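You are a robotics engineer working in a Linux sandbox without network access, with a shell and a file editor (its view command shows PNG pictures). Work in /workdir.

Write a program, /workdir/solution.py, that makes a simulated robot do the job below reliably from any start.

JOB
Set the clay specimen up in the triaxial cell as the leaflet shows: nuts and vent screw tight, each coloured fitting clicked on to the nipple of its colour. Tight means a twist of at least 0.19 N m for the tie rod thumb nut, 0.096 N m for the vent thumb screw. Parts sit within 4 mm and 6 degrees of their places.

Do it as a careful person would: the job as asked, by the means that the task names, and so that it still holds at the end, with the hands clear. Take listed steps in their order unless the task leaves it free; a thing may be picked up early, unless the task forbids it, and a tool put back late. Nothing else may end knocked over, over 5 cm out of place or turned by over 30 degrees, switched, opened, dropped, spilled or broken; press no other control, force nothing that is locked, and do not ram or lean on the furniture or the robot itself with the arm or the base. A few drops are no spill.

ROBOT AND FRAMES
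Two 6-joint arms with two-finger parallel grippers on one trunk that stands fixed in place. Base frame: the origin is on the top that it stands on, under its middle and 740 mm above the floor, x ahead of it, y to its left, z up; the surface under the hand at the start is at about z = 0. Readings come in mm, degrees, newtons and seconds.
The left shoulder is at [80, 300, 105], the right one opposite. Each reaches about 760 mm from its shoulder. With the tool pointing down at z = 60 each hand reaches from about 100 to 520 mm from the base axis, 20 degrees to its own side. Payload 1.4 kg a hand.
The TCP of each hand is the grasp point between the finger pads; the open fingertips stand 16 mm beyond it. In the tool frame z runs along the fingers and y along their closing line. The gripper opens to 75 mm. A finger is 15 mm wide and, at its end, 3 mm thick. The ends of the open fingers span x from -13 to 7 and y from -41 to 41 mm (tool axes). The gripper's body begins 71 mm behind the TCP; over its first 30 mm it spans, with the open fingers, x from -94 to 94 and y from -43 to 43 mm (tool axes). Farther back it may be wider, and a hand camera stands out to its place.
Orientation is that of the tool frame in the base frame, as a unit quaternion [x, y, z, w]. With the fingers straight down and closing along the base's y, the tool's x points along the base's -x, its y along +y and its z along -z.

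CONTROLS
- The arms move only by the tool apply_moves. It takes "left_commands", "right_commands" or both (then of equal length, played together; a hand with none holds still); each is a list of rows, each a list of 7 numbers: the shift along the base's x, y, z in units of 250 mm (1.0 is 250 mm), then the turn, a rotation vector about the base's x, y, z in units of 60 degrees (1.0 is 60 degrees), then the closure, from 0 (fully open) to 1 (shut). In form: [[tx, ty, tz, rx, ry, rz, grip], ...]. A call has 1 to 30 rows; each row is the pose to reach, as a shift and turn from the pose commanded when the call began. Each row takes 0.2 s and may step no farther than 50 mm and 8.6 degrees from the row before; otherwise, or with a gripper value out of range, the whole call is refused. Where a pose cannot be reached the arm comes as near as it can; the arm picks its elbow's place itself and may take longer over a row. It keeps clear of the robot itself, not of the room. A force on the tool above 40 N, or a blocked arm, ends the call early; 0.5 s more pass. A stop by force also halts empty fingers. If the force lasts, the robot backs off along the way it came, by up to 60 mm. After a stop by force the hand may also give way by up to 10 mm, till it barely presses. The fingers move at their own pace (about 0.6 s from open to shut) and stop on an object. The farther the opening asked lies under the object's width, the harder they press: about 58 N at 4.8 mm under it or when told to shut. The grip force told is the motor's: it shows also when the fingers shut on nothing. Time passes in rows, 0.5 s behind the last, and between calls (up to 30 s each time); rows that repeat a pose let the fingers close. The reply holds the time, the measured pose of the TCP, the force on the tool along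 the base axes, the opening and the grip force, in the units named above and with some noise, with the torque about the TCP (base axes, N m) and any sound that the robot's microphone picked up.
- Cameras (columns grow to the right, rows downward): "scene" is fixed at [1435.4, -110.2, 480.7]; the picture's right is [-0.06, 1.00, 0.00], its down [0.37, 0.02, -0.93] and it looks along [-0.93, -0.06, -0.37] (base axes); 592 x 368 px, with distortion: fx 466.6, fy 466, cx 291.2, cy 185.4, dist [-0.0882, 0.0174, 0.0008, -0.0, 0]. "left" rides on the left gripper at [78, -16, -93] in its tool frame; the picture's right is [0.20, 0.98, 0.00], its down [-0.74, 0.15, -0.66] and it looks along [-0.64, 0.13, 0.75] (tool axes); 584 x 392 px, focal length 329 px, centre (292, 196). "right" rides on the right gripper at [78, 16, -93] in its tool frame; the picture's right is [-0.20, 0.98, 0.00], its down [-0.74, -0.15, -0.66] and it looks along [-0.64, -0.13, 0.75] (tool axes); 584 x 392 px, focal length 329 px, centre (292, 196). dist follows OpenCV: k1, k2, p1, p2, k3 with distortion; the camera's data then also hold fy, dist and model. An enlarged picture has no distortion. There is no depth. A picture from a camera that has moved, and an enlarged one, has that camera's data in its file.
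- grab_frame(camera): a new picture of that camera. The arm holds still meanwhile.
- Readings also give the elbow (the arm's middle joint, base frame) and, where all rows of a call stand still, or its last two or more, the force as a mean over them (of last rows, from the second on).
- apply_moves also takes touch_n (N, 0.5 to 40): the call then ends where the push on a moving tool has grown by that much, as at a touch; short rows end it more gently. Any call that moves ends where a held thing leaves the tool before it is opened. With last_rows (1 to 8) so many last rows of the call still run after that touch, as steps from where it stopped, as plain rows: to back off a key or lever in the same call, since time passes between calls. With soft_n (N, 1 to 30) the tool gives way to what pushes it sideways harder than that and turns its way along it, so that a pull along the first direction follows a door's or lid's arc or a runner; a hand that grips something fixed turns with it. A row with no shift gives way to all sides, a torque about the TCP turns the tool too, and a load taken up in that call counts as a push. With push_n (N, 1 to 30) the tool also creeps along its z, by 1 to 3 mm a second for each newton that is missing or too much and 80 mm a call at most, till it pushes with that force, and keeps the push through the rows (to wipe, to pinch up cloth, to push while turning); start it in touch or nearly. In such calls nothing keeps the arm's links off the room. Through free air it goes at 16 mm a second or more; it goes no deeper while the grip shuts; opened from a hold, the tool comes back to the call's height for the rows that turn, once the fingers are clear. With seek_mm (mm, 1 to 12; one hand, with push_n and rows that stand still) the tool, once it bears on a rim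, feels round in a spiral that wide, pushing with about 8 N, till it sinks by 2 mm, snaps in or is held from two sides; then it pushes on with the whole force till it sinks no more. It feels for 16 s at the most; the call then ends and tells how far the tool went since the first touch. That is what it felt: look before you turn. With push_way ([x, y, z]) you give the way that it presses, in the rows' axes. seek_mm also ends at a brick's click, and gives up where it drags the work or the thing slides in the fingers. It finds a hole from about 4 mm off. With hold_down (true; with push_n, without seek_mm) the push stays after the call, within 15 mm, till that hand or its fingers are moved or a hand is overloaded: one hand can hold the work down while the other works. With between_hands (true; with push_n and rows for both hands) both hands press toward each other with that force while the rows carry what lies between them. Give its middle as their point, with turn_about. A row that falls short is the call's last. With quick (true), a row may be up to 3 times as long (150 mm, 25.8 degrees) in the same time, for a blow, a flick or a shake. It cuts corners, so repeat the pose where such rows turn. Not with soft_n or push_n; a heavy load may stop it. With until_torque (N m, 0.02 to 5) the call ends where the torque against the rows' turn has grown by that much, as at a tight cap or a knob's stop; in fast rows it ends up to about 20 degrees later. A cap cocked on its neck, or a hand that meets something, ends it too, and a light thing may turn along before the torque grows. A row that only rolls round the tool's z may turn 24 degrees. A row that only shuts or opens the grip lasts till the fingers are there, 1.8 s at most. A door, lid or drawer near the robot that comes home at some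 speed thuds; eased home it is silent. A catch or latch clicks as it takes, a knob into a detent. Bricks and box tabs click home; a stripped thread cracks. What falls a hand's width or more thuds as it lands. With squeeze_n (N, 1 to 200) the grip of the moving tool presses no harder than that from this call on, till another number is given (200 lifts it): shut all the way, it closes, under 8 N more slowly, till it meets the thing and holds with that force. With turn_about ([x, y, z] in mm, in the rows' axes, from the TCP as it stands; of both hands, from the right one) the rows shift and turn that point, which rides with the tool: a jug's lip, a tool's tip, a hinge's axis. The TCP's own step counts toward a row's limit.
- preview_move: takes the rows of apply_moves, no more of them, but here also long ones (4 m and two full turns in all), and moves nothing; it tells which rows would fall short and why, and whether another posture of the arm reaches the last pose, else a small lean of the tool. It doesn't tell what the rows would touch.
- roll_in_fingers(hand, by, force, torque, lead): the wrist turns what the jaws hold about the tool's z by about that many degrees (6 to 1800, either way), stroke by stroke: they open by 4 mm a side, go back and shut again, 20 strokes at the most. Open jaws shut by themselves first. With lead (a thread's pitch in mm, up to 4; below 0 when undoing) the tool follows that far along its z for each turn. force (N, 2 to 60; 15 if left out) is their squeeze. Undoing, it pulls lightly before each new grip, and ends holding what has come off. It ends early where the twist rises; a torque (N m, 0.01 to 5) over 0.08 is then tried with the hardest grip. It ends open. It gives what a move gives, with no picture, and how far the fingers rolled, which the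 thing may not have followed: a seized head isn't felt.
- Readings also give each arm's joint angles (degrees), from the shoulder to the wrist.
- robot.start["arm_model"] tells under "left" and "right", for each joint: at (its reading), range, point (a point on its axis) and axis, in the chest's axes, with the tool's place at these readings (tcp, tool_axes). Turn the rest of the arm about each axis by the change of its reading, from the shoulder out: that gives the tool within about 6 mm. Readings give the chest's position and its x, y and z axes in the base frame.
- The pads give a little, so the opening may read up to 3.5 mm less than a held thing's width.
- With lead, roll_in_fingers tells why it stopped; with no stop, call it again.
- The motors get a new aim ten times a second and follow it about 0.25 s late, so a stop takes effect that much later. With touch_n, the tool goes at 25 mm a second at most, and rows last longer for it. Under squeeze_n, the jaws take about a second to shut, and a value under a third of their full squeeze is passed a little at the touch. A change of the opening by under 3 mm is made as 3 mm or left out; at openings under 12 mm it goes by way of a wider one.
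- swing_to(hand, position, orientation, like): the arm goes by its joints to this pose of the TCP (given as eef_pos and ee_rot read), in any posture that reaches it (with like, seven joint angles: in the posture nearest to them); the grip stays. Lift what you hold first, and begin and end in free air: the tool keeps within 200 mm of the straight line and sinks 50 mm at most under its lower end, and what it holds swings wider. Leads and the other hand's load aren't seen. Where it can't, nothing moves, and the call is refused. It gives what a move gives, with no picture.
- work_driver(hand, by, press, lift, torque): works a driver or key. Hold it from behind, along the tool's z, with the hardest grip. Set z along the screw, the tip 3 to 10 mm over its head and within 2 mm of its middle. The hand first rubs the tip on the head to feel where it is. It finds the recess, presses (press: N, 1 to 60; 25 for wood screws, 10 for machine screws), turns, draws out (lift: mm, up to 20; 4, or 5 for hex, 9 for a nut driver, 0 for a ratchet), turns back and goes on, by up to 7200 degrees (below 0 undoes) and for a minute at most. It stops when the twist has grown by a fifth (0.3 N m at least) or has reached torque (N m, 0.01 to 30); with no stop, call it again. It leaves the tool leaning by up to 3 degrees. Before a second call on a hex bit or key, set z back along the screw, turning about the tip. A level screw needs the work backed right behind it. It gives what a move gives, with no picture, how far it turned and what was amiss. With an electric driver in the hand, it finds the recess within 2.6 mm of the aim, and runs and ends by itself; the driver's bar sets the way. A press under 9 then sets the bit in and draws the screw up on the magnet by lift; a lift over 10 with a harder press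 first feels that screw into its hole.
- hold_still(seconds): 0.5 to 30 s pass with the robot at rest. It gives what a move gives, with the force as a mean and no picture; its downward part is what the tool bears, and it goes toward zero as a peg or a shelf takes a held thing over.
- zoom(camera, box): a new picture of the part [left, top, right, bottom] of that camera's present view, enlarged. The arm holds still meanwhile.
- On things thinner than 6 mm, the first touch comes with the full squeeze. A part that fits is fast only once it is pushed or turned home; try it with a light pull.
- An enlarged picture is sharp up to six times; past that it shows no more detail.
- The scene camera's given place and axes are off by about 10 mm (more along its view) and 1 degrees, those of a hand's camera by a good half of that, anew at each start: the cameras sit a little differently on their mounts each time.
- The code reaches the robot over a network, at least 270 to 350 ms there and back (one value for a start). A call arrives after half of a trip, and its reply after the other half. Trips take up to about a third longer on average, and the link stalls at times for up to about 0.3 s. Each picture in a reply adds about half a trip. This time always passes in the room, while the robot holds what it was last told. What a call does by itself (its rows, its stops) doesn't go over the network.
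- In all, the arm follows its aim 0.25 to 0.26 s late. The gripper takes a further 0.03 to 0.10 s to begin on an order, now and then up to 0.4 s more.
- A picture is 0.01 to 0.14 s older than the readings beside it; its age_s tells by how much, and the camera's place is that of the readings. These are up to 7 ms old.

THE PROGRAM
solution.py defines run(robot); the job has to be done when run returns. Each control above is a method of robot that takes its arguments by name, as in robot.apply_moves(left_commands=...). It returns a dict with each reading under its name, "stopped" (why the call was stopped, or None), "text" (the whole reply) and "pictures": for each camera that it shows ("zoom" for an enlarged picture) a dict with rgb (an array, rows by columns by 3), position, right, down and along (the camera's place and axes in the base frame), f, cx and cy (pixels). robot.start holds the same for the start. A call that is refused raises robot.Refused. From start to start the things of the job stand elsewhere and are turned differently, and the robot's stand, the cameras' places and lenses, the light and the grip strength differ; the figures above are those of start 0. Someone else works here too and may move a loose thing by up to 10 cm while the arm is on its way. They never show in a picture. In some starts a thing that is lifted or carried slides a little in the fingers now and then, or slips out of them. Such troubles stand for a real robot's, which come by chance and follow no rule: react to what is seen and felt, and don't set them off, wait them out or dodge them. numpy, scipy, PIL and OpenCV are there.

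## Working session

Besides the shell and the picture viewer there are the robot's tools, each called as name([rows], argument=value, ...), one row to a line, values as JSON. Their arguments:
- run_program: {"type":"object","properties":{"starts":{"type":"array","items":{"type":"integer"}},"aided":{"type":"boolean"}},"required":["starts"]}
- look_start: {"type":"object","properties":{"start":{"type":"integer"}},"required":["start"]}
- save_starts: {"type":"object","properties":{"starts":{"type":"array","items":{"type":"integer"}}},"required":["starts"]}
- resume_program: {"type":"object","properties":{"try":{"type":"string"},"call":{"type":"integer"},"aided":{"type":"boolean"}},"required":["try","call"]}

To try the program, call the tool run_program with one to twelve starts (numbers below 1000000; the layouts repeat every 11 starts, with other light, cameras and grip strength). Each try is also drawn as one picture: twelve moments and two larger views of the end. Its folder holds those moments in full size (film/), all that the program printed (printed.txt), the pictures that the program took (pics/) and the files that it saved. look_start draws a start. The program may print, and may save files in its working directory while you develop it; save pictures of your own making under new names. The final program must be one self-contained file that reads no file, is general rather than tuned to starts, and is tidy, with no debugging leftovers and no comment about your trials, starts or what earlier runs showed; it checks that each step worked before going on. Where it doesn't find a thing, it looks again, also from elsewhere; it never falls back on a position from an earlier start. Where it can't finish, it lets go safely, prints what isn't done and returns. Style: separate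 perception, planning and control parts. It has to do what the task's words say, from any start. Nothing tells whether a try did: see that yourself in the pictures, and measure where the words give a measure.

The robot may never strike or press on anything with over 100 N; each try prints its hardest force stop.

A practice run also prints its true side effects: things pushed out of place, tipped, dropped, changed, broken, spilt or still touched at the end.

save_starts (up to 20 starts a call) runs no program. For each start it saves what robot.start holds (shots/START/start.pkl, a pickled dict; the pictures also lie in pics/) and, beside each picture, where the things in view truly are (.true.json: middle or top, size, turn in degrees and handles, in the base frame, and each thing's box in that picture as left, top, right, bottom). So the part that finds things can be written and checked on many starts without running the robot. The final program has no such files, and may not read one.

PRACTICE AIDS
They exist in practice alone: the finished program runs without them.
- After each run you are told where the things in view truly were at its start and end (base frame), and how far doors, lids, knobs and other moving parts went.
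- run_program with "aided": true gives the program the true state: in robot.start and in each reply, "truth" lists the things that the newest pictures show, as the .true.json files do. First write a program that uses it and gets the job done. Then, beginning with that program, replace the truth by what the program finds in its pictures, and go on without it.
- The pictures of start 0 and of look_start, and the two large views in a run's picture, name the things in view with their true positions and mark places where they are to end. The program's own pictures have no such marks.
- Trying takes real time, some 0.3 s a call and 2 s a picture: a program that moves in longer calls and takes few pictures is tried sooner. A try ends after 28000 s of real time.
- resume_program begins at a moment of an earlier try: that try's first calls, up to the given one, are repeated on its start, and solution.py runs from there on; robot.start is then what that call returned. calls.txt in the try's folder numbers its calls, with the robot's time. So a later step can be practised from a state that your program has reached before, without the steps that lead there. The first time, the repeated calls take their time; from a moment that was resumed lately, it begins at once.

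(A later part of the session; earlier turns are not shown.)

```bash
cd /workdir; cat solution.py; cat src/a_geometry.py src/b_parts.py src/c_consts.py
```

```text
import sys,time; sys.path.insert(0,'/workdir/dev')
from exp import *
def run(robot):
    t0=time.time(); T={}; log=dict(start={k:v for k,v in robot.start.items() if k!='truth'},tiles=[],poses=[])
    def tr(r):
        t=r.get('truth') or []; t=t['things'] if isinstance(t,dict) else t
        for u in t: T[(u['name'],tuple(u['centre']))]=u
    tr(robot.start)
    for top in (60,160,245):
        for left in (0,131,263,394):
            r=robot.zoom(camera='scene',box=[left,top,left+198,top+123]); tr(r); log['tiles'].append(r['pictures']['zoom'])
    log['truth']=list(T.values()); W=known_world(log['truth']); print([b.name for b in W]); base=[b for b in W if b.name=='base'][0]
    sc=robot.start['pictures']['scene']; cam=camera_pose(sc)
    def zoom(P,half):
        d=cam.inverse()(P); x=d[:2]/d[2]; r2=x@x; u,v=x*(1+sc['dist'][0]*r2)*sc['f']+(sc['cx'],sc['cy']); h=sc['f']*half/d[2]
        u=np.clip(u,h,592-h); v=np.clip(v,h*.62,368-h*.62)
        return robot.zoom(camera='scene',box=[u-h,v-h*.62,u+h,v+h*.62])['pictures']['zoom']
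    arms={s:Arm(robot,s) for s in SIDE_SIGN}
    log['hands']={s:zoom(a.pose((-20,0,-30)),150) for s,a in arms.items()}
    log['trunk']=zoom(np.array([0,0,80.]),200)
    for side,a in arms.items():
        sp=Space(a.model,W,75); home=a.posture; C=base.pose((0,-20,50)); rad=bearing(C-arm_root(side))/DEG; cands=[]
        for daz in (-50,-25,0,25,50):
          for tilt in (0,12,24,36):
            for roll in (-35,0,35):
              for dist in (260,340):
                R=aim(rad+daz,tilt)@rot_z(roll*DEG); M=a.camera.local; look=R@M.rot@unit([0,-.25,1])
                P=Pose(R,C-dist*look-R@M.pos); q=a.model.solve(P)
                if a.model.room(q)>12 and sp.gap(q,45)>40 and SIDE_SIGN[side]*P.pos[1]<150: cands.append(q)
        print(side,len(cands)); cov=a.model.covariance.copy()
        for k in range(6):
            S=[a.model.predict(q,a.model.factors(q))[1] for q in cands]
            i=int(np.argmax([np.linalg.slogdet(s@cov@s.T+ArmModel.SCATTER)[1] for s in S])); s=S[i]
            cov=cov-cov@s.T@np.linalg.solve(s@cov@s.T+ArmModel.SCATTER,s@cov); q=cands.pop(i)
            r=sp.route(a.posture,q,35)
            if r is None: continue
            a.resync(); a.follow(r,40,hold=2); print(k,q.round(),len(r),a.stopped)
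            p=robot.grab_frame(camera=side)['pictures'][side]
            log['poses'].append(dict(side=side,joints=a.joints,slack=a.slack,opening=a.opening,pic=p,zoom=zoom(a.pose((-20,0,-30)),150)))
        if side=='left':
            q=a.model.solve(Pose(aim(40,10),(260,440,170))); a.follow(sp.route(a.posture,q,30),40)
    def pack(o):
        if isinstance(o,dict): return {k:(cv2.imencode('.png',v)[1] if k=='rgb' else pack(v)) for k,v in o.items()}
        return [pack(v) for v in o] if isinstance(o,list) else o
    pickle.dump(pack(log),open('survey.pkl','wb')); print('real',time.time()-t0,'cpu',time.process_time(),t0)
"""Sets a clay specimen up in a triaxial cell with a two-armed robot."""
from functools import cached_property

import cv2
import numpy as np
from scipy.spatial import ConvexHull
from scipy.spatial.transform import Rotation

# =====================================================================================
# Geometry (millimetres; angles in radians unless a name or comment says degrees)
# =====================================================================================
DEG = np.pi / 180
UP = np.array([0.0, 0.0, 1.0])


def rot_x(a):
    c, s = np.cos(a), np.sin(a)
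    return np.array([[1, 0, 0], [0, c, -s], [0, s, c]])


def rot_y(a):
    c, s = np.cos(a), np.sin(a)
    return np.array([[c, 0, s], [0, 1, 0], [-s, 0, c]])


def rot_z(a):
    c, s = np.cos(a), np.sin(a)
    return np.array([[c, -s, 0], [s, c, 0], [0, 0, 1]])


def rot_of(vector):
    return cv2.Rodrigues(np.asarray(vector, float))[0]


def turn_of(rot):
    return Rotation.from_matrix(rot).as_rotvec()


def norm(v):
    return float(np.linalg.norm(v))


def unit(v):
    return np.asarray(v, float) / max(norm(v), 1e-12)


def wrap(angle, period=2 * np.pi):
    return (angle + period / 2) % period - period / 2


def heading(angle):
    return np.array([np.cos(angle), np.sin(angle), 0.0])


def bearing(v):
    return float(np.arctan2(v[1], v[0]))


def turn_between(a, b):
    """The shortest turn that takes direction a to direction b."""
    axis = np.cross(a, b)
    return unit(axis) * np.arctan2(norm(axis), np.dot(a, b))


class Pose:
    """A rigid transform. a @ b chains two of them; a(points) maps points."""

    def __init__(self, rot=None, pos=(0, 0, 0)):
        self.rot = np.eye(3) if rot is None else np.array(rot, float)
        self.pos = np.array(pos, float)

    def __matmul__(self, other):
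        return Pose(self.rot @ other.rot, self.rot @ other.pos + self.pos)

    def __call__(self, points):
        return np.asarray(points, float) @ self.rot.T + self.pos

    def inverse(self):
        return Pose(self.rot.T, -self.rot.T @ self.pos)

    def shifted(self, shift):
        return Pose(self.rot, self.pos + shift)

    def turned(self, turn, about):
        rot = rot_of(turn)
        return Pose(rot @ self.rot, rot @ (self.pos - about) + about)

    def nudged(self, step):
        """This pose after a small shift and turn (six numbers) along its own axes."""
        return self @ Pose(rot_of(step[3:]), step[:3])

    def step_to(self, other):
        """The six numbers by which this pose has to be nudged to become the other."""
        between = self.inverse() @ other
        return np.r_[between.pos, turn_of(between.rot)]

    def towards(self, other, share):
        return self.nudged(share * self.step_to(other))

    @property
    def axis(self):
        return self.rot[:, 2]

    @property
    def yaw(self):
        return bearing(self.rot[:, 0])

    @property
    def lean(self):
        return float(np.arccos(np.clip(self.rot[2, 2], -1, 1)))


def upright(pos, yaw=0.0):
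    return Pose(rot_z(yaw), pos)


class Frame:
    """A pose that may ride on another frame and that a fit may change."""

    def __init__(self, local, parent=None):
        self.local, self.parent = local, parent

    @property
    def pose(self):
        return self.local if self.parent is None else self.parent.pose @ self.local

    def chain(self):
        return [self] + (self.parent.chain() if self.parent else [])

    def attach(self, parent):
        """Makes the frame ride on another one from where it is now."""
        self.local = self.pose if parent is None else parent.pose.inverse() @ self.pose
        self.parent = parent


class Shape:
    """Upright cylinders and convex blocks, with the edges that they show in a picture."""

    def __init__(self, opaque=True):
        self.opaque = opaque
        self.drums = []   # cylinders: x, y, radius, foot, top, bore
        self.blocks = []  # convex solids: rows of plane equations
        self.rims = []    # level circles: x, y, radius, height
        self.walls = []   # outlines of cylinders: x, y, radius, foot, top
        self.lines = []   # straight edges: both ends
        self.corners = []  # the blocks' corner points

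    def drum(self, radius, foot, top, at=(0, 0), rims=(True, True), bore=0.0, outline=True):
        self.drums.append((*at, radius, foot, top, bore))
        if outline:
            self.walls.append((*at, radius, foot, top))
        for height, shown in zip((foot, top), rims):
            if shown:
                self.rim(radius, height, at)
        return self

    def rim(self, radius, height, at=(0, 0)):
        self.rims.append((*at, radius, height))
        return self

    def block(self, corners):
        planes = ConvexHull(corners).equations
        self.blocks.append(np.unique(planes.round(5), axis=0))
        self.corners.append(np.array(corners, float))
        return self

    def box(self, low, high, edges=True):
        corners = np.array([[x, y, z] for z in (low[2], high[2]) for x, y in (
            (low[0], low[1]), (high[0], low[1]), (high[0], high[1]), (low[0], high[1]))], float)
        if edges:
            self.lines += [(corners[4 + i], corners[4 + (i + 1) % 4]) for i in range(4)]
        return self.block(corners)

    def edge_points(self, eye, focal, spacing):
        """Points about `spacing` pixels apart on the edges, with tangents and edge numbers."""
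        points, tangents = [], []

        def count(length, middle, least, most):
            return int(np.clip(length * focal / max(norm(middle - eye), 20) / spacing, least, most))

        for x, y, radius, z in self.rims:
            n = count(2 * np.pi * radius, np.array([x, y, z]), 8, 120)
            angle = np.arange(n) * 2 * np.pi / n
            cos, sin = np.cos(angle), np.sin(angle)
            points.append(np.c_[x + radius * cos, y + radius * sin, np.full(n, z)])
            tangents.append(np.c_[-sin, cos, np.zeros(n)])
        lines = list(self.lines)
        for x, y, radius, foot, top in self.walls:
            way = eye - (x, y, eye[2])
            half = np.arccos(min(1.0, radius / max(norm(way), 1e-6)))
            for side in (-1, 1):
                at = radius * heading(bearing(way) + side * half) + (x, y, 0)
                lines.append((at + foot * UP, at + top * UP))
        for a, b in lines:
            n = count(norm(b - a), (a + b) / 2, 1, 80)
            points.append(a + np.outer((np.arange(n) + 0.5) / n, b - a))
            tangents.append(np.tile(unit(b - a), (n, 1)))
        numbers = np.concatenate([np.full(len(p), i) for i, p in enumerate(points)])
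        return np.vstack(points), np.vstack(tangents), numbers

    def hides(self, eye, points, grow):
        """Which points the solids, grown by `grow`, hide from the eye."""
        ray = points - eye
        ray[np.abs(ray) < 1e-9] = 1e-9
        hidden = np.zeros(len(points), bool)
        if not self.opaque:
            return hidden
        square = ray[:, 0] ** 2 + ray[:, 1] ** 2
        for x, y, radius, foot, top, _ in self.drums:
            off = eye[:2] - (x, y)
            middle = -(ray[:, :2] @ off) / square
            room = middle ** 2 - (off @ off - (radius + grow) ** 2) / square
            half = np.sqrt(np.maximum(room, 0))
            a, b = (foot - grow - eye[2]) / ray[:, 2], (top + grow - eye[2]) / ray[:, 2]
            enter = np.maximum(np.maximum(middle - half, np.minimum(a, b)), 0)
            hidden |= enter < np.minimum(np.minimum(middle + half, np.maximum(a, b)), 1)
        for planes in self.blocks:
            slope = ray @ planes[:, :3].T
            slope[np.abs(slope) < 1e-9] = 1e-9
            cross = (grow - planes[:, :3] @ eye - planes[:, 3]) / slope
            enter = np.maximum(np.where(slope < 0, cross, 0).max(axis=1), 0)
            hidden |= enter < np.minimum(np.where(slope > 0, cross, 1).min(axis=1), 1)
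        return hidden

    def distance(self, points):
        """How far the points lie outside the solids (negative inside)."""
        nearest = np.full(len(points), 1e4)
        for x, y, radius, foot, top, bore in self.drums:
            out = np.hypot(points[:, 0] - x, points[:, 1] - y)
            out = np.maximum(out - radius, bore - out) if bore else out - radius
            off = np.maximum(foot - points[:, 2], points[:, 2] - top)
            gap = np.where((out > 0) & (off > 0), np.hypot(out, off), np.maximum(out, off))
            nearest = np.minimum(nearest, gap)
        for planes in self.blocks:
            nearest = np.minimum(nearest, (points @ planes[:, :3].T + planes[:, 3]).max(axis=1))
        return nearest

    @cached_property
    def skin(self):
        """Points a few millimetres apart along the blocks' ridges and round the cylinders."""
        points = []
        for corners in self.corners:
            faces = ConvexHull(corners).simplices
            for a, b in {tuple(sorted(face[[i, i - 1]])) for face in faces for i in range(3)}:
                points.append(np.linspace(corners[a], corners[b], 2 + int(norm(corners[a] - corners[b]) / 9)))
        for x, y, radius, foot, top, _ in self.drums:
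            ring = [radius * heading(a) for a in np.linspace(0, 2 * np.pi, 7 + int(radius / 2))[1:]]
            rows = 2 + int((top - foot) / max(5, radius / 2))
            points += [np.add(ring, (x, y, z)) for z in np.linspace(foot, top, rows)]
        points = np.vstack(points)
        return points[np.unique((points / 2).round(), axis=0, return_index=True)[1]]

    @cached_property
    def bounds(self):
        return self.skin.min(axis=0) - 1, self.skin.max(axis=0) + 1

    @cached_property
    def middle(self):
        return (self.bounds[0] + self.bounds[1]) / 2

    @cached_property
    def extent(self):
        return float(np.linalg.norm(self.skin - self.middle, axis=1).max())

    def gap(self, points, limit):
        """The least distance of the points from the solids, if it is under the limit."""
        low, high = self.bounds
        near = points[((points > low - limit) & (points < high + limit)).all(axis=1)]
        return min(limit, self.distance(near).min()) if len(near) else limit


class Body(Frame):
    """A shape in a place."""

    def __init__(self, name, shape, local, parent=None):
        super().__init__(local, parent)
        self.name, self.shape = name, shape


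# =====================================================================================
# The parts. Each has its origin at the middle of its foot and z along its axis.
# =====================================================================================
PLATE_TOP, SPIGOT_TOP, PEDESTAL_TOP, ROD_TOP = 22.0, 29.0, 38.0, 198.0
RODS = [58.0 * heading(a * DEG)[:2] for a in (90, 210, 330)]
NIPPLES = {'yellow': (52.0, -102.0), 'blue': (0.0, -102.0), 'red': (-52.0, -102.0)}
NIPPLE_FOOT, NIPPLE_TOP = 26.5, 39.5
VENT_HOLE = (0.0, -33.0)
HEAD_THICK, BOSS_TOP = 13.0, 35.0
CHAMBER_HEIGHT, CHAMBER_WALL = 142.0, 42.0
FITTING_HEIGHT = {'yellow': 50.0, 'blue': 34.0, 'red': 34.0}


def base_shape():
    """The cell's base, with its origin under the pedestal and the nipples towards -y."""
    shape = Shape().box((-79.7, -135.0, 0), (79.7, 79.7, PLATE_TOP))
    for at in RODS:
        shape.drum(3.85, PLATE_TOP, ROD_TOP - 0.3, at, rims=(True, False))
    shape.drum(38.2, PLATE_TOP, SPIGOT_TOP - 2, rims=(True, False))
    shape.drum(18.8, SPIGOT_TOP, PEDESTAL_TOP - 0.3)
    for at in NIPPLES.values():
        shape.rim(15.1, PLATE_TOP, at).drum(8.9, PLATE_TOP, NIPPLE_FOOT - 0.2, at)
        shape.drum(3.8, NIPPLE_FOOT, NIPPLE_TOP - 1.2, at, rims=(False, True))
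    return shape


def head_shape():
    shape = Shape().drum(69.8, 0.2, HEAD_THICK - 0.2).drum(14.9, HEAD_THICK, BOSS_TOP - 0.3)
    shape.rim(6.1, BOSS_TOP).rim(3.1, HEAD_THICK, VENT_HOLE)
    for at in RODS:
        shape.rim(4.45, HEAD_THICK, at)
    return shape


def fitting_shape(colour):
    return Shape().drum(10.4, 0.2, 14.5).drum(10.3, 14.5, FITTING_HEIGHT[colour] - 1.2, rims=(False, True))


def chamber_shape():
    shape = Shape(opaque=False).drum(45.0, 0, CHAMBER_HEIGHT, bore=39.0)
    return shape.rim(39.0, 0).rim(39.0, CHAMBER_HEIGHT)


def tray_shape():
    """The board that carries the washers, nuts, ram and vent screw, with its origin amid the nuts."""
    shape = Shape().box((-88.0, -100.0, 0), (150.0, 30.0, 8.0))
    return shape.drum(16.0, 8, 38, (120, 0)).drum(14.0, 8, 19.7, (120, -70))


def leaflet_shape():
    """The leaning board and the room over its foot, with its face towards -y."""
    corners = [(x, y, z) for x in (-210, 210) for y, z in ((-92, 0), (55, 265), (68, 265), (96, 0))]
    shape = Shape().block(corners)
    shape.lines = [(np.array(corners[a], float), np.array(corners[b], float))
                   for a, b in ((0, 1), (4, 5), (0, 4), (1, 5))]
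    return shape


def rest_shape():
    shape = Shape().box((-100, -30, 0), (100, 30, 8))
    for x in (-70, 0, 70):
        shape.drum(13.0, 8, 16, (x, 0), rims=(True, False))
    return shape


SHAPES = {
    'base': base_shape(),
    'head': head_shape(),
    'chamber': chamber_shape(),
    'disc': Shape().drum(18.9, 0.1, 7.9),
    'specimen': Shape().drum(18.9, 0.2, 75.8),
    'pad': Shape().drum(18.9, 0.2, 13.5).drum(10.7, 13.5, 15.8, rims=(False, True)),
    'washer': Shape().drum(10.8, 0.1, 2.9).rim(4.7, 3.0),
    'nut': Shape().drum(13.15, 6.1, 15.5).rim(4.4, 16.0),
    'ram': Shape().drum(6.0, 0, 76.0, rims=(False, False)).drum(11.0, 76.0, 89.8),
    'vent screw': Shape().drum(6.0, 8.0, 34.0, rims=(False, False)).drum(10.85, 34.0, 44.8),
    'rest': rest_shape(),
    'leaflet': leaflet_shape(),
    'trunk': Shape().drum(50, 0, 70).drum(24, 70, 900),
    'tray': tray_shape(),
    **{colour: fitting_shape(colour) for colour in NIPPLES},
}

PIXEL_OFFSET = 0.5
EDGE_ERROR = 0.12
PIXEL_NOISE = 0.4
PIXEL_BIAS = 0.2
```

```bash
cd /workdir; cat src/d_fit.py src/e_kin.py
```

```text
# =====================================================================================
# Perception: fitting the models' edges to pictures
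# =====================================================================================
class View:
    """A picture without distortion and the frame (right, down, along) of its camera."""

    def __init__(self, picture, frame):
        self.rgb = np.asarray(picture['rgb'])
        self.focal = float(picture['f'])
        self.centre = np.array([picture['cx'], picture['cy']], float) - PIXEL_OFFSET
        self.size = np.array(self.rgb.shape[1::-1])
        self.frame = frame
        self.smooth = cv2.GaussianBlur(self.rgb.astype(np.float32), (0, 0), 0.7)
        self.screens = []
        self.maps = {}

    def project(self, points):
        seen = self.frame.pose.inverse()(points)
        return seen[..., :2] / np.maximum(seen[..., 2:], 1e-3) * self.focal + self.centre

    def scale(self, point):
        """Pixels to the millimetre at a point."""
        return self.focal / max(self.frame.pose.inverse()(point)[2], 20)

    def on_level(self, pixel, height):
        """The point at a given height that a pixel shows."""
        pose = self.frame.pose
        ray = pose.rot @ np.r_[(np.asarray(pixel) - self.centre) / self.focal, 1]
        return pose.pos + ray * (height - pose.pos[2]) / ray[2]

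    def sample(self, pixels):
        pixels = pixels.astype(np.float32)
        return cv2.remap(self.smooth, pixels[..., 0], pixels[..., 1], cv2.INTER_LINEAR,
                         borderMode=cv2.BORDER_REPLICATE)

    @cached_property
    def slants(self):
        """For eight directions, how clearly an edge runs that way at each pixel."""
        image = cv2.GaussianBlur(self.smooth, (0, 0), 0.7)
        across, down = (cv2.Sobel(image, cv2.CV_32F, *order) / 8 for order in ((1, 0), (0, 1)))
        xx, yy, xy = (across ** 2).sum(axis=2), (down ** 2).sum(axis=2), (across * down).sum(axis=2)
        steep = np.sqrt(xx + yy) + 1e-3
        clear = np.clip((steep - 1) / (steep + 4), 0, 1)
        return [clear * ((xx * np.sin(a) ** 2 + yy * np.cos(a) ** 2 - xy * np.sin(2 * a)) / steep ** 2) ** 4
                for a in np.arange(8, dtype=np.float32) * np.pi / 8]

    def edge_map(self, blur):
        """The slants, blurred, as far as they stand out from their surroundings."""
        blur = 1.5 ** max(0, round(np.log(max(blur, 1e-3)) / np.log(1.5)))
        if blur not in self.maps:
            near = [cv2.GaussianBlur(layer, (0, 0), blur) for layer in self.slants]
            width = 2 * int(4 * blur + 3) + 1
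            self.maps[blur] = np.stack([layer - cv2.blur(layer, (width, width)) for layer in near]) * max(1, blur / 2)
        return self.maps[blur]

    def lookup(self, layers, which, pixels):
        column, row = np.moveaxis(np.rint(np.clip(pixels, -9, 9999)).astype(int), -1, 0)
        inside = (column >= 0) & (row >= 0) & (column < self.size[0]) & (row < self.size[1])
        return layers[which, row * inside, column * inside] * inside


def camera_pose(picture):
    axes = np.array([picture['right'], picture['down'], picture['along']], float).T
    return Pose(Rotation.from_matrix(axes).as_matrix(), picture['position'])


class Edges:
    """The points on a body's edges that a view should show, and the edges found near them."""

    def __init__(self, view, body, screens, spacing=4.0):
        self.view, self.body = view, body
        eye, pose = view.frame.pose.pos, body.pose
        local, tangents, numbers = body.shape.edge_points(pose.inverse()(eye), view.focal, spacing)
        points = pose(local)
        pixels = view.project(points)
        along = (view.project(pose(local + 0.1 * tangents)) - pixels)
        length = np.linalg.norm(along, axis=1)
        keep = ((pixels > 3) & (pixels < view.size - 4)).all(axis=1)
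        keep &= ((points - eye) @ view.frame.pose.axis > 20) & (length > 1e-6)
        for screen in {body, *screens, *view.screens}:
            if keep.any():
                back = screen.pose.inverse()
                grow = 2.0 if screen in view.screens and screen is not body else -0.25
                keep[keep] = ~screen.shape.hides(back(eye), back(points[keep]), grow)
        self.local, self.tangents = local[keep], tangents[keep]
        self.pixels, self.numbers = pixels[keep], numbers[keep]
        self.scale = view.scale(points[keep].mean(axis=0)) if keep.any() else 1.0
        self.along = along[keep] / length[keep, None]
        self.normals = self.along[:, ::-1] * (1, -1)
        self.reach = self.offsets = self.strength = None

    def __len__(self):
        return len(self.local)

    def search(self, reach):
        """Finds the three best steps in colour across each edge point."""
        self.reach = reach
        steps = np.arange(-reach - 1.5, reach + 1.6, 0.5)
        across = self.pixels[:, None] + steps[None, :, None] * self.normals[:, None]
        profile = sum(self.view.sample(across + k * self.along[:, None]) for k in (-1.3, 0, 1.3)) / 3
        slope = np.linalg.norm(profile[:, 2:] - profile[:, :-2], axis=2)
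        left, middle, right = slope[:, :-2], slope[:, 1:-1], slope[:, 2:]
        peaks = np.where((middle >= left) & (middle > right), middle, 0)
        place = steps[2:-2] + 0.25 * (left - right) / np.minimum(left - 2 * middle + right, -1e-6)
        best = np.argsort(-peaks, axis=1)[:, :3]
        self.strength = np.take_along_axis(peaks, best, 1)
        self.offsets = np.where(self.strength > 0, np.take_along_axis(place, best, 1), 99)

    def misfit(self, width):
        """Each point's distance from its likeliest edge, and the trust in that edge."""
        moved = ((self.view.project(self.body.pose(self.local)) - self.pixels) * self.normals).sum(axis=1)
        gaps = self.offsets - moved[:, None]
        clear = np.clip((self.strength - 2.0) / 6.0, 0, 1)
        rank = np.sqrt(self.strength / np.maximum(self.strength.max(axis=1, keepdims=True), 1e-6))
        trust = clear * rank / (1 + (gaps / width) ** 2) ** 2
        pick = trust.argmax(axis=1)[:, None]
        return np.take_along_axis(gaps, pick, 1)[:, 0], np.take_along_axis(trust, pick, 1)[:, 0]

    def sense(self, frame):
        """1 if the body rides on the frame, -1 if the camera does, 0 if both or neither do."""
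        return (frame in self.body.chain()) - (frame in self.view.frame.chain())

    def slopes(self, frame):
        """How the points move across their edges, in pixels, as a frame is nudged."""
        if not self.sense(frame):
            return 0.0
        return self.sense(frame) * pixel_slopes(self.view, self.body.pose(self.local), self.normals, frame.pose)

    def moved(self, frame, steps, local):
        """The pixels at which points of the body show after each of the frame's nudges."""
        points = (frame.pose.inverse() @ self.body.pose)(local)
        turns = Rotation.from_rotvec(steps[:, 3:]).as_matrix()
        if self.sense(frame) > 0:
            points = points @ turns.transpose(0, 2, 1) + steps[:, None, :3]
        else:
            points = (points - steps[:, None, :3]) @ turns
        return self.view.project(frame.pose(points))

    def rate(self, frame, steps, blur):
        """For each nudge of the frame, how well the points then lie on edges, summed."""
        pixels = self.moved(frame, steps, self.local)
        along = self.moved(frame, steps, self.local + 0.1 * self.tangents) - pixels
        slant = np.rint(np.arctan2(along[..., 1], along[..., 0]) * 8 / np.pi).astype(int) % 8
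        return self.view.lookup(self.view.edge_map(blur), slant, pixels).sum(axis=1)


def pixel_slopes(view, points, normals, pose):
    camera = view.frame.pose
    seen = camera.inverse()(points)
    inward = -(normals * seen[:, :2]).sum(axis=1) / seen[:, 2]
    pull = (np.c_[normals, inward] * (view.focal / seen[:, 2:])) @ camera.rot.T
    return np.c_[pull @ pose.rot, np.cross(points - pose.pos, pull) @ pose.rot]


def spread(shift, turn):
    """A covariance from standard deviations in millimetres and degrees (0 holds an axis)."""
    sigma = np.r_[np.broadcast_to(shift, 3), np.broadcast_to(turn, 3) * DEG]
    return np.diag(np.maximum(sigma, 1e-6) ** 2)


class Fit:
    """Moves the free frames until the bodies' edges lie on the edges in the views.

    `sights` pairs each view with the bodies to look for in it. `free` gives for each frame
    that may move the covariance of its present pose. `screens` are things that may hide edges.
    """

    def __init__(self, sights, free, screens=()):
        self.sights, self.frames, self.screens = sights, list(free), list(screens)
        self.priors = [frame.local for frame in self.frames]
        self.stiffness = np.zeros((6 * len(free),) * 2)
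        for i, covariance in enumerate(free.values()):
            self.stiffness[6 * i:6 * i + 6, 6 * i:6 * i + 6] = np.linalg.inv(covariance)
        self.information = self.stiffness
        self.edges = []

    def gather(self, spacing=4.0):
        found = [Edges(view, body, [*bodies, *self.screens], spacing)
                 for view, bodies in self.sights for body in bodies]
        self.edges = [edges for edges in found if len(edges)]

    def slopes(self, edges):
        rows = np.zeros((len(edges), 6 * len(self.frames)))
        for i, frame in enumerate(self.frames):
            rows[:, 6 * i:6 * i + 6] = edges.slopes(frame)
        return rows

    def drift(self):
        return np.concatenate([prior.step_to(frame.local) for prior, frame in zip(self.priors, self.frames)])

    def apply(self, step):
        for i, frame in enumerate(self.frames):
            frame.local = frame.local.nudged(step[6 * i:6 * i + 6])

    def improve(self, share):
        information, pull = self.stiffness.copy(), -self.stiffness @ self.drift()
        for edges in self.edges:
            gaps, trust = edges.misfit(share * edges.reach)
            rows = self.slopes(edges)
            # Points on one edge share the model's error, so a long edge counts for less per point.
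            crowd = np.bincount(edges.numbers, trust)[edges.numbers]
            shared = EDGE_ERROR * edges.scale
            weight = trust / (PIXEL_NOISE ** 2 + (shared ** 2 + PIXEL_BIAS ** 2) * crowd / 4)
            information += rows.T @ (rows * weight[:, None])
            pull += rows.T @ (weight * gaps)
        self.information = information
        self.apply(np.linalg.solve(information, pull))

    def refine(self, reaches=(6, 4, 2.5, 2)):
        """Draws the edges in from the given distances in pixels, or more in a much enlarged view."""
        for reach in reaches:
            self.gather()
            for edges in self.edges:
                edges.search(reach * max(1, edges.scale / 4))
            for share in (0.9, 0.65, 0.5):
                self.improve(share)
        return self

    def scan(self, frame, covariance, tries=500):
        """Moves a frame to the best of many poses drawn about its present one."""
        chance, root = np.random.default_rng(0), np.linalg.cholesky(covariance)
        self.gather(spacing=9)
        movers = [edges for edges in self.edges if edges.sense(frame)]
        wander = [np.sqrt(((edges.slopes(frame) @ root) ** 2).sum(axis=1).mean()) for edges in movers]
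        best, size = np.zeros((1, 6)), 1.0
        while movers and size * max(wander) > 1.0:
            draws = np.vstack([best, np.resize(best, (tries, 6)) + size * chance.normal(size=(tries, 6))])
            rates = sum(edges.rate(frame, draws @ root.T, size * far / 5) for edges, far in zip(movers, wander))
            best, size = draws[np.argsort(-rates)[:int(4 + 16 * size)]], size / 2
        frame.local = frame.local.nudged(root @ best[0])
        return self

    def covariance(self, frame):
        i = 6 * self.frames.index(frame)
        return np.linalg.inv(self.information)[i:i + 6, i:i + 6]

    def support(self, body=None, view=None):
        """The share of the expected edge points that were found, and their number."""
        hits = [edges.misfit(0.75 * edges.reach)[1] > 0.25 for edges in self.edges
                if body in (None, edges.body) and view in (None, edges.view)]
        hits = np.concatenate(hits) if hits else np.zeros(0)
        return float(hits.sum() / max(len(hits), 1)), int(hits.sum())


# =====================================================================================
# The arms' kinematics (joint angles in degrees, without the unused third reading)
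# =====================================================================================
SIDE_SIGN = {'left': -1, 'right': 1}
JOINT_LOW = np.array([-148.0, -88, 2, -88, 2, -118])
JOINT_HIGH = np.array([173.0, 118, 175, 88, 178, 118])
POINTING_DOWN = np.diag([-1.0, 1, -1])
UPPER_ARM, FOREARM, WRIST_DROP = 264.0, np.array([245.0, 0, 60]), 74.0
WRIST_TO_TCP = np.array([-44.0, 0, -166.25])


def arm_root(side):
    return np.array([60.0, -300.0 * SIDE_SIGN[side], 105.0])


def arm_chain(side, joints):
    """The tool's pose, and a point on and the direction of each joint's axis."""
    sign, q = SIDE_SIGN[side], np.asarray(joints) * DEG
    r1 = rot_z(sign * q[0])
    r2 = r1 @ rot_y(q[1])
    r3 = r2 @ rot_y(q[2] - np.pi / 2)
    r4 = r3 @ rot_y(q[3] - np.pi / 2)
    r5 = r4 @ rot_x(-sign * (q[4] - np.pi / 2))
    r6 = r5 @ rot_z(-sign * q[5])
    shoulder = arm_root(side) + 20 * r1[:, 0]
    elbow = shoulder + UPPER_ARM * r2[:, 2]
    bend = elbow + r3 @ FOREARM
    wrist = bend - WRIST_DROP * r4[:, 2]
    points = np.array([arm_root(side), shoulder, elbow, bend, wrist, wrist])
    axes = np.array([sign * UP, r1[:, 1], r1[:, 1], r1[:, 1], -sign * r4[:, 0], -sign * r5[:, 2]])
    return Pose(r6 @ POINTING_DOWN, wrist + r6 @ WRIST_TO_TCP), points, axes


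def tool_pose(side, joints):
    return arm_chain(side, joints)[0]


def levers(side, joints, point=(0, 0, 0)):
    """For each joint, its torque per newton at a point of the tool's frame and per newton metre."""
    tool, points, axes = arm_chain(side, joints)
    return np.c_[np.cross(axes, tool(point) - points) / 1000, axes]


def solve_joints(side, pose):
    """The joint angles, elbow up, for a pose of the tool; None where it is too far."""
    sign, r6 = SIDE_SIGN[side], pose.rot @ POINTING_DOWN
    wrist = pose.pos - r6 @ WRIST_TO_TCP - arm_root(side)
    swing = bearing(wrist)
    rest = rot_z(-swing) @ r6
    pitch = np.arctan2(rest[0, 2], rest[2, 2])
    out = np.hypot(wrist[0], wrist[1]) - 20 + WRIST_DROP * np.sin(pitch)
    up = wrist[2] + WRIST_DROP * np.cos(pitch)
    fore = norm(FOREARM)
    cosine = (out ** 2 + up ** 2 - UPPER_ARM ** 2 - fore ** 2) / (2 * UPPER_ARM * fore)
    if abs(cosine) > 1:
        return None
    fold = np.arccos(cosine)
    q2 = np.arctan2(out, up) - np.arctan2(fore * np.sin(fold), UPPER_ARM + fore * cosine)
    q3 = fold + np.arctan2(FOREARM[2], FOREARM[0])
    return np.array([sign * swing, q2, q3, wrap(pitch + np.pi - q2 - q3),
                     np.pi / 2 + sign * np.arcsin(np.clip(rest[1, 2], -1, 1)),
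                     -sign * np.arctan2(rest[1, 0], rest[1, 1])]) / DEG


def joint_room(joints):
    return float(min((joints - JOINT_LOW).min(), (JOINT_HIGH - joints).min()))


def aim(azimuth, tilt):
    """The tool turned `tilt` degrees from straight down towards `azimuth`, closing line level.

    The camera is on the side away from the azimuth; a negative tilt brings it on top.
    """
    return rot_z(azimuth * DEG) @ rot_y(-tilt * DEG) @ POINTING_DOWN


def camera_mount(side):
    """The hand camera's nominal pose in the tool's frame."""
    s = SIDE_SIGN[side]
    along = unit([-0.6428, -0.1315 * s, 0.7547])
    right = unit([-0.2004 * s, 0.9797, 0])
    return Pose(np.c_[right, np.cross(along, right), along], (78.0, 16.0 * s, -93.0))
```

```bash
cd /workdir; cat src/f_hand.py src/g_plan.py src/h_arm.py
```

```text
def finger_shape(sign):
    """One finger in the tool's axes, with its pad at y = 0."""
    named = dict(tip=(6.2, -0.36, 15.4), heel=(-6.1, -0.24, 14.7), tip_back=(6.2, 2.82, 15.4),
                 heel_back=(-6.1, 2.82, 14.7), front=(6.7, 2.73, -46.8), rear=(-47.2, 1.6, -31.8),
                 rear_back=(-47.7, 12.8, -31.8), bend=(6.1, 7.7, -11.6), rib=(6.1, 20.4, -41.8))
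    at = {name: np.multiply(point, (1, sign, 1)) for name, point in named.items()}
    root = np.multiply([(7, 3, -62), (7, 26, -62), (7, 26, -50), (-60, 26, -50), (-60, 3, -62), (-60, 26, -62)],
                       (1, sign, 1))
    shape = Shape().block([point for name, point in at.items() if name != 'rib'])
    shape.block([at['bend'], at['front'], at['rear'], at['rear_back'], *root])
    for a, b in (('tip', 'front'), ('heel', 'rear'), ('tip', 'heel'), ('tip_back', 'bend'),
                 ('bend', 'rib'), ('tip', 'tip_back')):
        trim = unit(at[b] - at[a]) * (1.5 if norm(at[b] - at[a]) > 8 else 0.7)
        shape.lines.append((at[a] + trim, at[b] - trim))
    tail = [(x, y * sign, z) for x, z in ((-48, -32), (-60, -62), (-93, -53), (-93, -62)) for y in (8, 25)]
    return shape.block(tail)


def palm_shape(side):
    """The gripper's rails and motor and the camera on its stalk, in the tool's axes."""
    shape = Shape().box((-88, -44, -86), (0, 44, -58), edges=False)
    shape.box((-98, -17, -114), (-70, 17, -86), edges=False).drum(30, -195, -86, (-44, 0))
    cube = camera_mount(side)([(x, y, z) for x in (-13, 13) for y in (-11, 11) for z in (-26, -2)])
    stalk = [np.add(end, (0, y, z)) for end in (cube.mean(axis=0), (-44, 0, -120)) for y in (-4, 4) for z in (-4, 4)]
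    return shape.block(cube).block(stalk)


class ArmModel:
    """Where the tool truly is for given joint readings, learnt from the hand camera's pictures.

    The unknowns come in sixes: the tool's seat on the wrist, the arm's seat on the table,
    the joints' zeros, their give under load and their play. The last three are a shift of
    the tool that the joints make up between them.
    """
    MEAN = np.r_[np.zeros(18), 0, 0.045, 0.08, 0.33, 0.8, 0.3, 0.13, 0.01, 0.01, 0.02, 0.03, 0.02, 0, 0, 0]
    SIGMA = np.r_[0.8, 0.8, 0.8, 0.5, 0.5, 0.5, 4, 4, 2, 0.8, 0.8, 0.5, 1.5, 1.0, 1.5, 4.0, 2.5, 3.0,
                  1e-3, 0.02, 0.05, 0.1, 0.5, 0.3, 0.05, 0.02, 0.02, 0.03, 0.03, 0.03, 16, 12, 6]
    UNITS = np.array([1, 1, 1, DEG, DEG, DEG])
    SCATTER = spread(0.5, 0.09)
    STRAIGHTEST = 40.0

    def __init__(self, side):
        self.side = side
        self.adopt(self.MEAN)
        self.covariance = np.diag(self.SIGMA ** 2)
        self.samples = []

    def torques(self, joints, load=0.0):
        tool, points, axes = arm_chain(self.side, joints)
        masses = np.array([0, 1.2, 0.9, 0.45, 0.4, 0.6, load])
        middles = np.vstack([points[0], (points[1:4] + points[2:5]) / 2,
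                             tool([(-44, 0, -160), (-44, 0, -85), (0, 0, 0)])])
        moments = np.array([masses[j:] @ (middles[j:] - points[j]) for j in range(6)])
        return 9.81e-3 * (moments[:, 0] * axes[:, 1] - moments[:, 1] * axes[:, 0])

    def shares(self, joints):
        """The joints' turns that shift the tool by a millimetre along each axis."""
        lever = levers(self.side, joints)
        return lever @ np.linalg.inv(lever.T @ lever + 0.012 ** 2 * np.eye(6))[:, :3] / 1000 / DEG

    def adopt(self, values):
        foot = Pose(None, arm_root(self.side) * (1, 1, 0))
        self.values, self.zeros, self.give, self.shift = values, values[12:18], values[18:24], values[30:]
        self.tool_seat = Pose().nudged(values[:6] * self.UNITS)
        self.trim = Pose()
        self.arm_seat = foot.nudged(values[6:12] * self.UNITS) @ foot.inverse()
        stretched = np.array([0, 60, self.STRAIGHTEST, 30, 90, 0])
        self.elbow_limit = self.STRAIGHTEST + max(self.shares(stretched)[2] @ self.shift, -8)

    def factors(self, joints, slack=np.zeros(6), load=0.0, push=0.0):
        """How the true joint angles change with the unknowns."""
        return np.hstack([np.eye(6), np.diag(self.torques(joints, load) - push), -np.diag(slack), self.shares(joints)])

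    def true_joints(self, joints, factors):
        return joints + factors @ self.values[12:]

    def predict(self, joints, factors):
        """The tool's true pose and how it changes, along its own axes, with the unknowns."""
        tool, points, axes = arm_chain(self.side, self.true_joints(joints, factors))
        tool = tool @ self.tool_seat

        def turning(about, directions):
            return DEG * np.c_[np.cross(directions, tool.pos - about) @ tool.rot, directions @ tool.rot].T

        slopes = np.hstack([np.diag(self.UNITS), np.r_[tool.rot.T, np.zeros((3, 3))],
                            turning(arm_root(self.side) * (1, 1, 0), np.eye(3)), turning(points, axes) @ factors])
        return self.arm_seat @ tool, slopes

    def doubt(self, joints, factors):
        slopes = self.predict(joints, factors)[1]
        return slopes @ self.covariance @ slopes.T + self.SCATTER

    def learn(self, joints, factors, seen, information):
        """Adds a pose of the tool that a picture gave and estimates the unknowns again."""
        weight = np.linalg.solve(np.eye(6) + information @ self.SCATTER, information)
        self.samples.append((joints, factors, seen, weight))
        for _ in range(3):
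            total, pull = np.diag(self.SIGMA ** -2.0), (self.MEAN - self.values) / self.SIGMA ** 2
            for joints, factors, seen, weight in self.samples:
                pose, slopes = self.predict(joints, factors)
                miss = pose.step_to(seen)
                if len(self.samples) > 4:
                    weight = weight / (1 + miss @ weight @ miss / 25)
                total += slopes.T @ weight @ slopes
                pull += slopes.T @ weight @ miss
            self.covariance = np.linalg.inv(total)
            self.adopt(self.values + self.covariance @ pull)

    def chain(self, true):
        """The tool's pose and the joints' places and axes for true joint angles."""
        tool, points, axes = arm_chain(self.side, true)
        return self.arm_seat @ tool @ self.tool_seat @ self.trim, self.arm_seat(points), axes

    def solve(self, pose):
        """The true joint angles that give the tool this pose, or None."""
        return solve_joints(self.side, self.arm_seat.inverse() @ pose @ (self.tool_seat @ self.trim).inverse())

    def reading(self, true, load=0.0, push=0.0):
        """What the joints read, play aside, at these true angles."""
        joints = true - self.zeros
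        for _ in range(20):
            miss = true - self.true_joints(joints, self.factors(joints, load=load, push=push))
            joints = joints + miss
            if np.abs(miss).max() < 0.01 or joints[2] < self.STRAIGHTEST - 6:
                break
        return joints

    def room(self, true):
        """How many degrees a posture is from the joints' stops and from a straight elbow."""
        if true is None:
            return -90.0
        return min(joint_room(true), joint_room(true - self.zeros), true[2] - self.elbow_limit)


# =====================================================================================
# Planning: clearances and paths
# =====================================================================================
FINGERS = {sign: finger_shape(sign) for sign in (1, -1)}
PALMS = {side: palm_shape(side) for side in SIDE_SIGN}
FULL_OPENING = 75.0
LINK_RADIUS, OWN_RADIUS = 39.0, 62.0


class Space:
    """The room that one arm has among the bodies, with a given opening and load.

    `load` is a shape and its pose in the tool's frame. The hand may touch the bodies in
    `by_hand` and the load those in `by_load` (None there stands for the table).
    """

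    def __init__(self, model, bodies, opening, load=None, by_hand=(), by_load=()):
        self.model = model
        self.movers = [(FINGERS[sign], Pose(None, (0, sign * opening / 2, 0)), by_hand) for sign in FINGERS]
        self.movers.append((PALMS[model.side], Pose(), ()))
        if load:
            self.movers.append((*load, by_load))
        self.bodies = [(body, body.pose.inverse(), body.pose(body.shape.skin)) for body in bodies]
        self.middles = np.array([body.pose(body.shape.middle) for body in bodies])
        self.extents = np.array([body.shape.extent for body in bodies])

    def hand_gap(self, tool, limit):
        """How near the hand and its load come to anything, if it is nearer than the limit."""
        for shape, local, allowed in self.movers:
            pose = tool @ local
            points, back = pose(shape.skin), pose.inverse()
            if None not in allowed:
                limit = min(limit, points[:, 2].min())
            apart = np.linalg.norm(self.middles - pose(shape.middle), axis=1) - self.extents - shape.extent
            for i in np.flatnonzero(apart < limit):
                body, inverse, skin = self.bodies[i]
                if body not in allowed:
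                    limit = min(body.shape.gap(inverse(points), limit), shape.gap(back(skin), limit))
        return limit

    def gap(self, joints, limit):
        tool, (root, shoulder, elbow, bend, wrist, _), axes = self.model.chain(joints)
        knee = elbow + np.cross(bend - elbow, axes[2]) / 10
        ends = ((shoulder, elbow, 6), (elbow - 10 * axes[2], elbow + 10 * axes[2], 2), (knee, bend, 9),
                (bend, wrist, 3), (wrist, wrist + 50 * unit(np.cross(axes[2], bend - wrist)), 2))
        links = np.vstack([np.linspace(*end) for end in ends])
        near = min(limit + LINK_RADIUS, links[:, 2].min())
        for body, inverse, _ in self.bodies:
            if body.shape.bounds[1][2] + body.pose.pos[2] > links[:, 2].min() - near:
                near = body.shape.gap(inverse(links), near)
        near -= LINK_RADIUS
        if joints[2] > 110:
            own = np.vstack([np.linspace(root * (1, 1, 0), root, 4), np.linspace(shoulder, elbow, 9)])
            near = PALMS[self.model.side].gap(tool.inverse()(own), near + OWN_RADIUS) - OWN_RADIUS
        return self.hand_gap(tool, near)

    def sweep(self, a, b):
        """About how far any part of the hand moves between two postures."""
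        return float(np.abs(b - a) @ (600, 600, 520, 330, 260, 150)) * DEG

    def passable(self, a, b, margin):
        """Whether the straight way between two postures keeps the margin."""
        length, done = max(self.sweep(a, b), 1e-6), 0.0
        while done < length:
            gap = self.gap(a + (b - a) * done / length, 90)
            if gap < margin:
                return False
            done += max(gap - margin / 2, 5)
        return True

    def route(self, start, goal, margin):
        """Postures that lead from start to goal in straight steps, or None."""
        margin = min(margin, self.gap(start, 50) - 1, self.gap(goal, 50) - 1)
        if self.passable(start, goal, margin):
            return [start, goal]
        chance = np.random.default_rng(0)
        trees = [[[start]], [[goal]]]
        for turn in range(600):
            own, other = trees[turn % 2], trees[1 - turn % 2]
            wish = start + (goal - start) * chance.uniform(-0.2, 1.2)
            wish = wish + chance.normal((0, -14, -5, 0, 0, 0), (15, 15, 15, 20, 15, 25)) * (1 + turn / 200)
            wish = np.clip(wish, JOINT_LOW + (8, 8, 20, 8, 8, 8), JOINT_HIGH - 8)
            branch = min(own, key=lambda path: self.sweep(path[-1], wish))
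            step = branch[-1] + (wish - branch[-1]) * min(1, chance.uniform(60, 400) / self.sweep(branch[-1], wish))
            if self.gap(step, 50) < margin or not self.passable(branch[-1], step, margin):
                continue
            own.append(branch + [step])
            facing = min(other, key=lambda path: self.sweep(path[-1], step))
            if self.passable(step, facing[-1], margin):
                path = own[-1] + facing[::-1]
                return self.straighten(path[::-1] if turn % 2 else path, margin)
        return None

    def straighten(self, path, margin):
        if len(path) <= 2:
            return path
        last = next((i for i in range(len(path) - 1, 1, -1) if self.passable(path[0], path[i], margin)), 1)
        return [path[0]] + self.straighten(path[last:], margin)


# =====================================================================================
# Control
# =====================================================================================
class Trouble(Exception):
    """A step did not work out."""


def between(a, b, share):
    """A pose on the straight way from a to b."""
    return Pose(rot_of(share * turn_of(b.rot @ a.rot.T)) @ a.rot, a.pos + share * (b.pos - a.pos))


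def apart(a, b):
    """The distance and the angle in degrees between two poses."""
    return norm(a.pos - b.pos), norm(turn_of(a.rot @ b.rot.T)) / DEG


class Arm:
    """Moves one arm to true poses and keeps the frames of its hand up to date.

    The joints are springs, so a force is made by aiming past the wanted posture.
    """
    PLAY = np.array([0.13, 0.05, 0.05, 0.05, 0.05, 0.05])
    STIFFNESS = np.array([80.0, 80, 80, 10, 10, 10]) * DEG
    FRICTION = np.array([0.15, 0.4, 0.15, 0.25, 0.25, 0.15])

    def __init__(self, robot, side):
        self.robot, self.side = robot, side
        self.model = ArmModel(side)
        self.hand = Frame(Pose())
        self.camera = Frame(camera_mount(side), self.hand)
        self.fingers = [Body('finger', FINGERS[sign], Pose(), self.hand) for sign in FINGERS]
        self.palm = Body('palm', PALMS[side], Pose(), self.hand)
        self.load, self.weight, self.push = None, 0.0, np.zeros(6)
        self.closure, self.slack, self.joints = 0.0, np.zeros(6), None
        self.bias = np.zeros(6)
        self.note(robot.start)
        self.aim, self.in_step = self.joints, False

    def note(self, reply):
        def value(name):
            return np.array(reply[f'{self.side}_{name}'], float)

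        self.read = Pose(Rotation.from_quat(value('ee_rot')).as_matrix(), value('eef_pos'))
        joints = np.delete(value('joint angles'), 2)
        rough = tool_pose(self.side, joints)
        slopes = levers(self.side, joints).T * [[1000 * DEG], [1000 * DEG], [1000 * DEG], [1], [1], [1]]
        miss = np.r_[self.read.pos - rough.pos, turn_of(self.read.rot @ rough.rot.T) / DEG]
        joints += np.linalg.solve(slopes.T @ slopes + np.eye(6), slopes.T @ miss)
        if self.joints is not None:
            self.slack = np.clip(self.slack + (joints - self.joints) / self.PLAY, -1, 1)
        self.joints = joints
        self.force = value('mean force' if f'{self.side}_mean force' in reply else 'ft_force')
        self.torque, self.opening, self.squeeze = value('ft_torque'), value('gripper_width'), value('gripper_force')
        self.stopped, self.text = reply.get('stopped'), reply.get('text', '')
        for finger, sign in zip(self.fingers, FINGERS):
            finger.local = Pose(None, (0, sign * self.opening / 2, 0))
        self.locate()

    def locate(self):
        self.factors = self.model.factors(self.joints, self.slack, self.weight, self.push)
        self.posture = self.model.true_joints(self.joints, self.factors)
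        self.hand.local = self.model.chain(self.posture)[0]

    @property
    def pose(self):
        return self.hand.local

    @property
    def lag(self):
        return self.aim - self.joints

    def play(self, aims, closures=None, **options):
        """Plays joint aims as rows; False if the arm was stopped on the way."""
        closures = [self.closure] * len(aims) if closures is None else closures
        for first in range(0, len(aims), 30):
            start, rows = tool_pose(self.side, self.aim), []
            for aim_, self.closure in zip(aims[first:first + 30], closures[first:]):
                pose = tool_pose(self.side, aim_)
                rows.append([*((pose.pos - start.pos) / 250), *(turn_of(pose.rot @ start.rot.T) / (60 * DEG)),
                             self.closure])
            self.note(self.robot.apply_moves(**{self.side + '_commands': rows}, **options))
            if 'out of reach' in self.text:
                self.stopped = self.stopped or 'out of reach'
            self.aim = self.joints if self.stopped else aim_
            if self.stopped:
                self.in_step = False
                return False
        return True

    def paced(self, aims, pace):
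        """Rows about `pace` millimetres apart that lead from the present aim through the given ones."""
        way = [self.aim]
        for aim_ in aims:
            way += list(np.linspace(way[-1], aim_, 2 + int(np.abs(aim_ - way[-1]).max() / 1.5))[1:])
        poses = [tool_pose(self.side, aim_) for aim_ in way]
        marks = np.cumsum([0] + [max(distance, 5.5 * angle) + 1e-9 for distance, angle in map(apart, poses, poses[1:])])
        places = np.linspace(0, marks[-1], 2 + int(marks[-1] / pace))[1:]
        return list(np.transpose([np.interp(places, marks, column) for column in np.transpose(way)]))

    def resync(self):
        """After a stop the robot's aim is unknown; a swing in free air sets it anew."""
        if not self.in_step:
            pose = tool_pose(self.side, self.joints)
            self.aim, self.in_step = self.joints, True
            self.note(self.robot.swing_to(hand=self.side, position=pose.pos.tolist(),
                                          orientation=Rotation.from_matrix(pose.rot).as_quat().tolist(),
                                          like=np.insert(self.joints, 2, 0).tolist()))

    def aim_for(self, posture):
        """The aim at which the arm stands in a true posture, bearing its load and its push."""
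        bearing_ = levers(self.side, posture, self.grasped())[:, 2] * 9.81 * self.weight
        return self.model.reading(posture, self.weight, self.push) + (bearing_ + self.push) / self.STIFFNESS + self.bias

    def grasped(self):
        """The middle of the load in the tool's frame."""
        return self.load.local(self.load.shape.middle) if self.load else np.zeros(3)

    def postures(self, poses):
        found = [self.model.solve(pose) for pose in poses]
        if min(map(self.model.room, found)) < -1:
            raise Trouble(f'the {self.side} arm does not reach that far')
        return found

    def follow(self, postures, pace, hold=0, **options):
        """Goes through true postures, ending a little past the last to make up for friction."""
        self.bias, self.push = np.zeros(6), np.zeros(6)
        aims = [self.aim_for(posture) for posture in postures]
        self.bias = self.FRICTION * np.clip(aims[-1] - (aims[-2] if len(aims) > 1 else self.aim), -1, 1)
        rows = self.paced(aims[:-1] + [aims[-1] + self.bias], pace)
        return self.play(rows + rows[-1:] * hold, **options)

    def line(self, pose, pace=15.0, hold=0, **options):
        """Moves the tool in a straight line."""
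        distance, angle = apart(self.pose, pose)
        shares = np.linspace(0, 1, 2 + int(max(distance, 5 * angle) / 10))[1:]
        return self.follow(self.postures([between(self.pose, pose, s) for s in shares]), pace, hold, **options)

    def steer(self, pose, point, rise=0.0, last=None):
        """One step towards a pose that also draws a point of the tool's frame on to its vertical.

        The wrist does the drawing, as its friction is the least. `rise` is the share of the
        error in height that the shoulder makes up.
        """
        miss = (last or pose)(point) - self.pose(point)
        slopes = levers(self.side, self.posture, point)[:, :3].T * 1000 * DEG
        self.bias[3:5] += 0.6 * np.linalg.solve(slopes[:2, 3:5], miss[:2])
        self.bias[1] += rise * miss[2] / slopes[2, 1]
        self.bias = np.clip(self.bias, -2, 2)
        return self.play(self.paced([self.aim_for(self.postures([pose])[0])], 10))

    def settle(self, pose, point=(0, 0, 0), within=0.6, height=1.5, tries=6):
        """Draws a point of the tool's frame to where it lies in a pose a few millimetres off."""
        for _ in range(tries):
            miss = pose(point) - self.pose(point)
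            if norm(miss[:2]) < within and abs(miss[2]) < height or norm(miss) > 15:
                break
            self.steer(pose, point, 0.6 * (abs(miss[2]) > 0.7 * height))
        return norm(pose(point) - self.pose(point))

    def press(self, pose, point, force, twist=0.0, hold=1, **options):
        """Aims so that a point of the tool's frame, if held where it lies in the pose, bears this force."""
        posture = self.postures([pose])[0]
        self.push = levers(self.side, posture, point) @ np.r_[force, 0, 0, twist]
        rows = self.paced([self.aim_for(posture)], 12)
        return self.play(rows + rows[-1:] * hold, **options)

    def believe(self):
        """Keeps the correction that a fit made to the hand's frame, for the moves nearby."""
        self.model.trim = Pose()
        self.model.trim = self.model.chain(self.posture)[0].inverse() @ self.pose

    def grip(self, opening, squeeze=200, hold=3):
        self.closure = float(np.clip(1 - opening / FULL_OPENING, 0, 1))
        self.play([self.aim] * hold, squeeze_n=squeeze)
```

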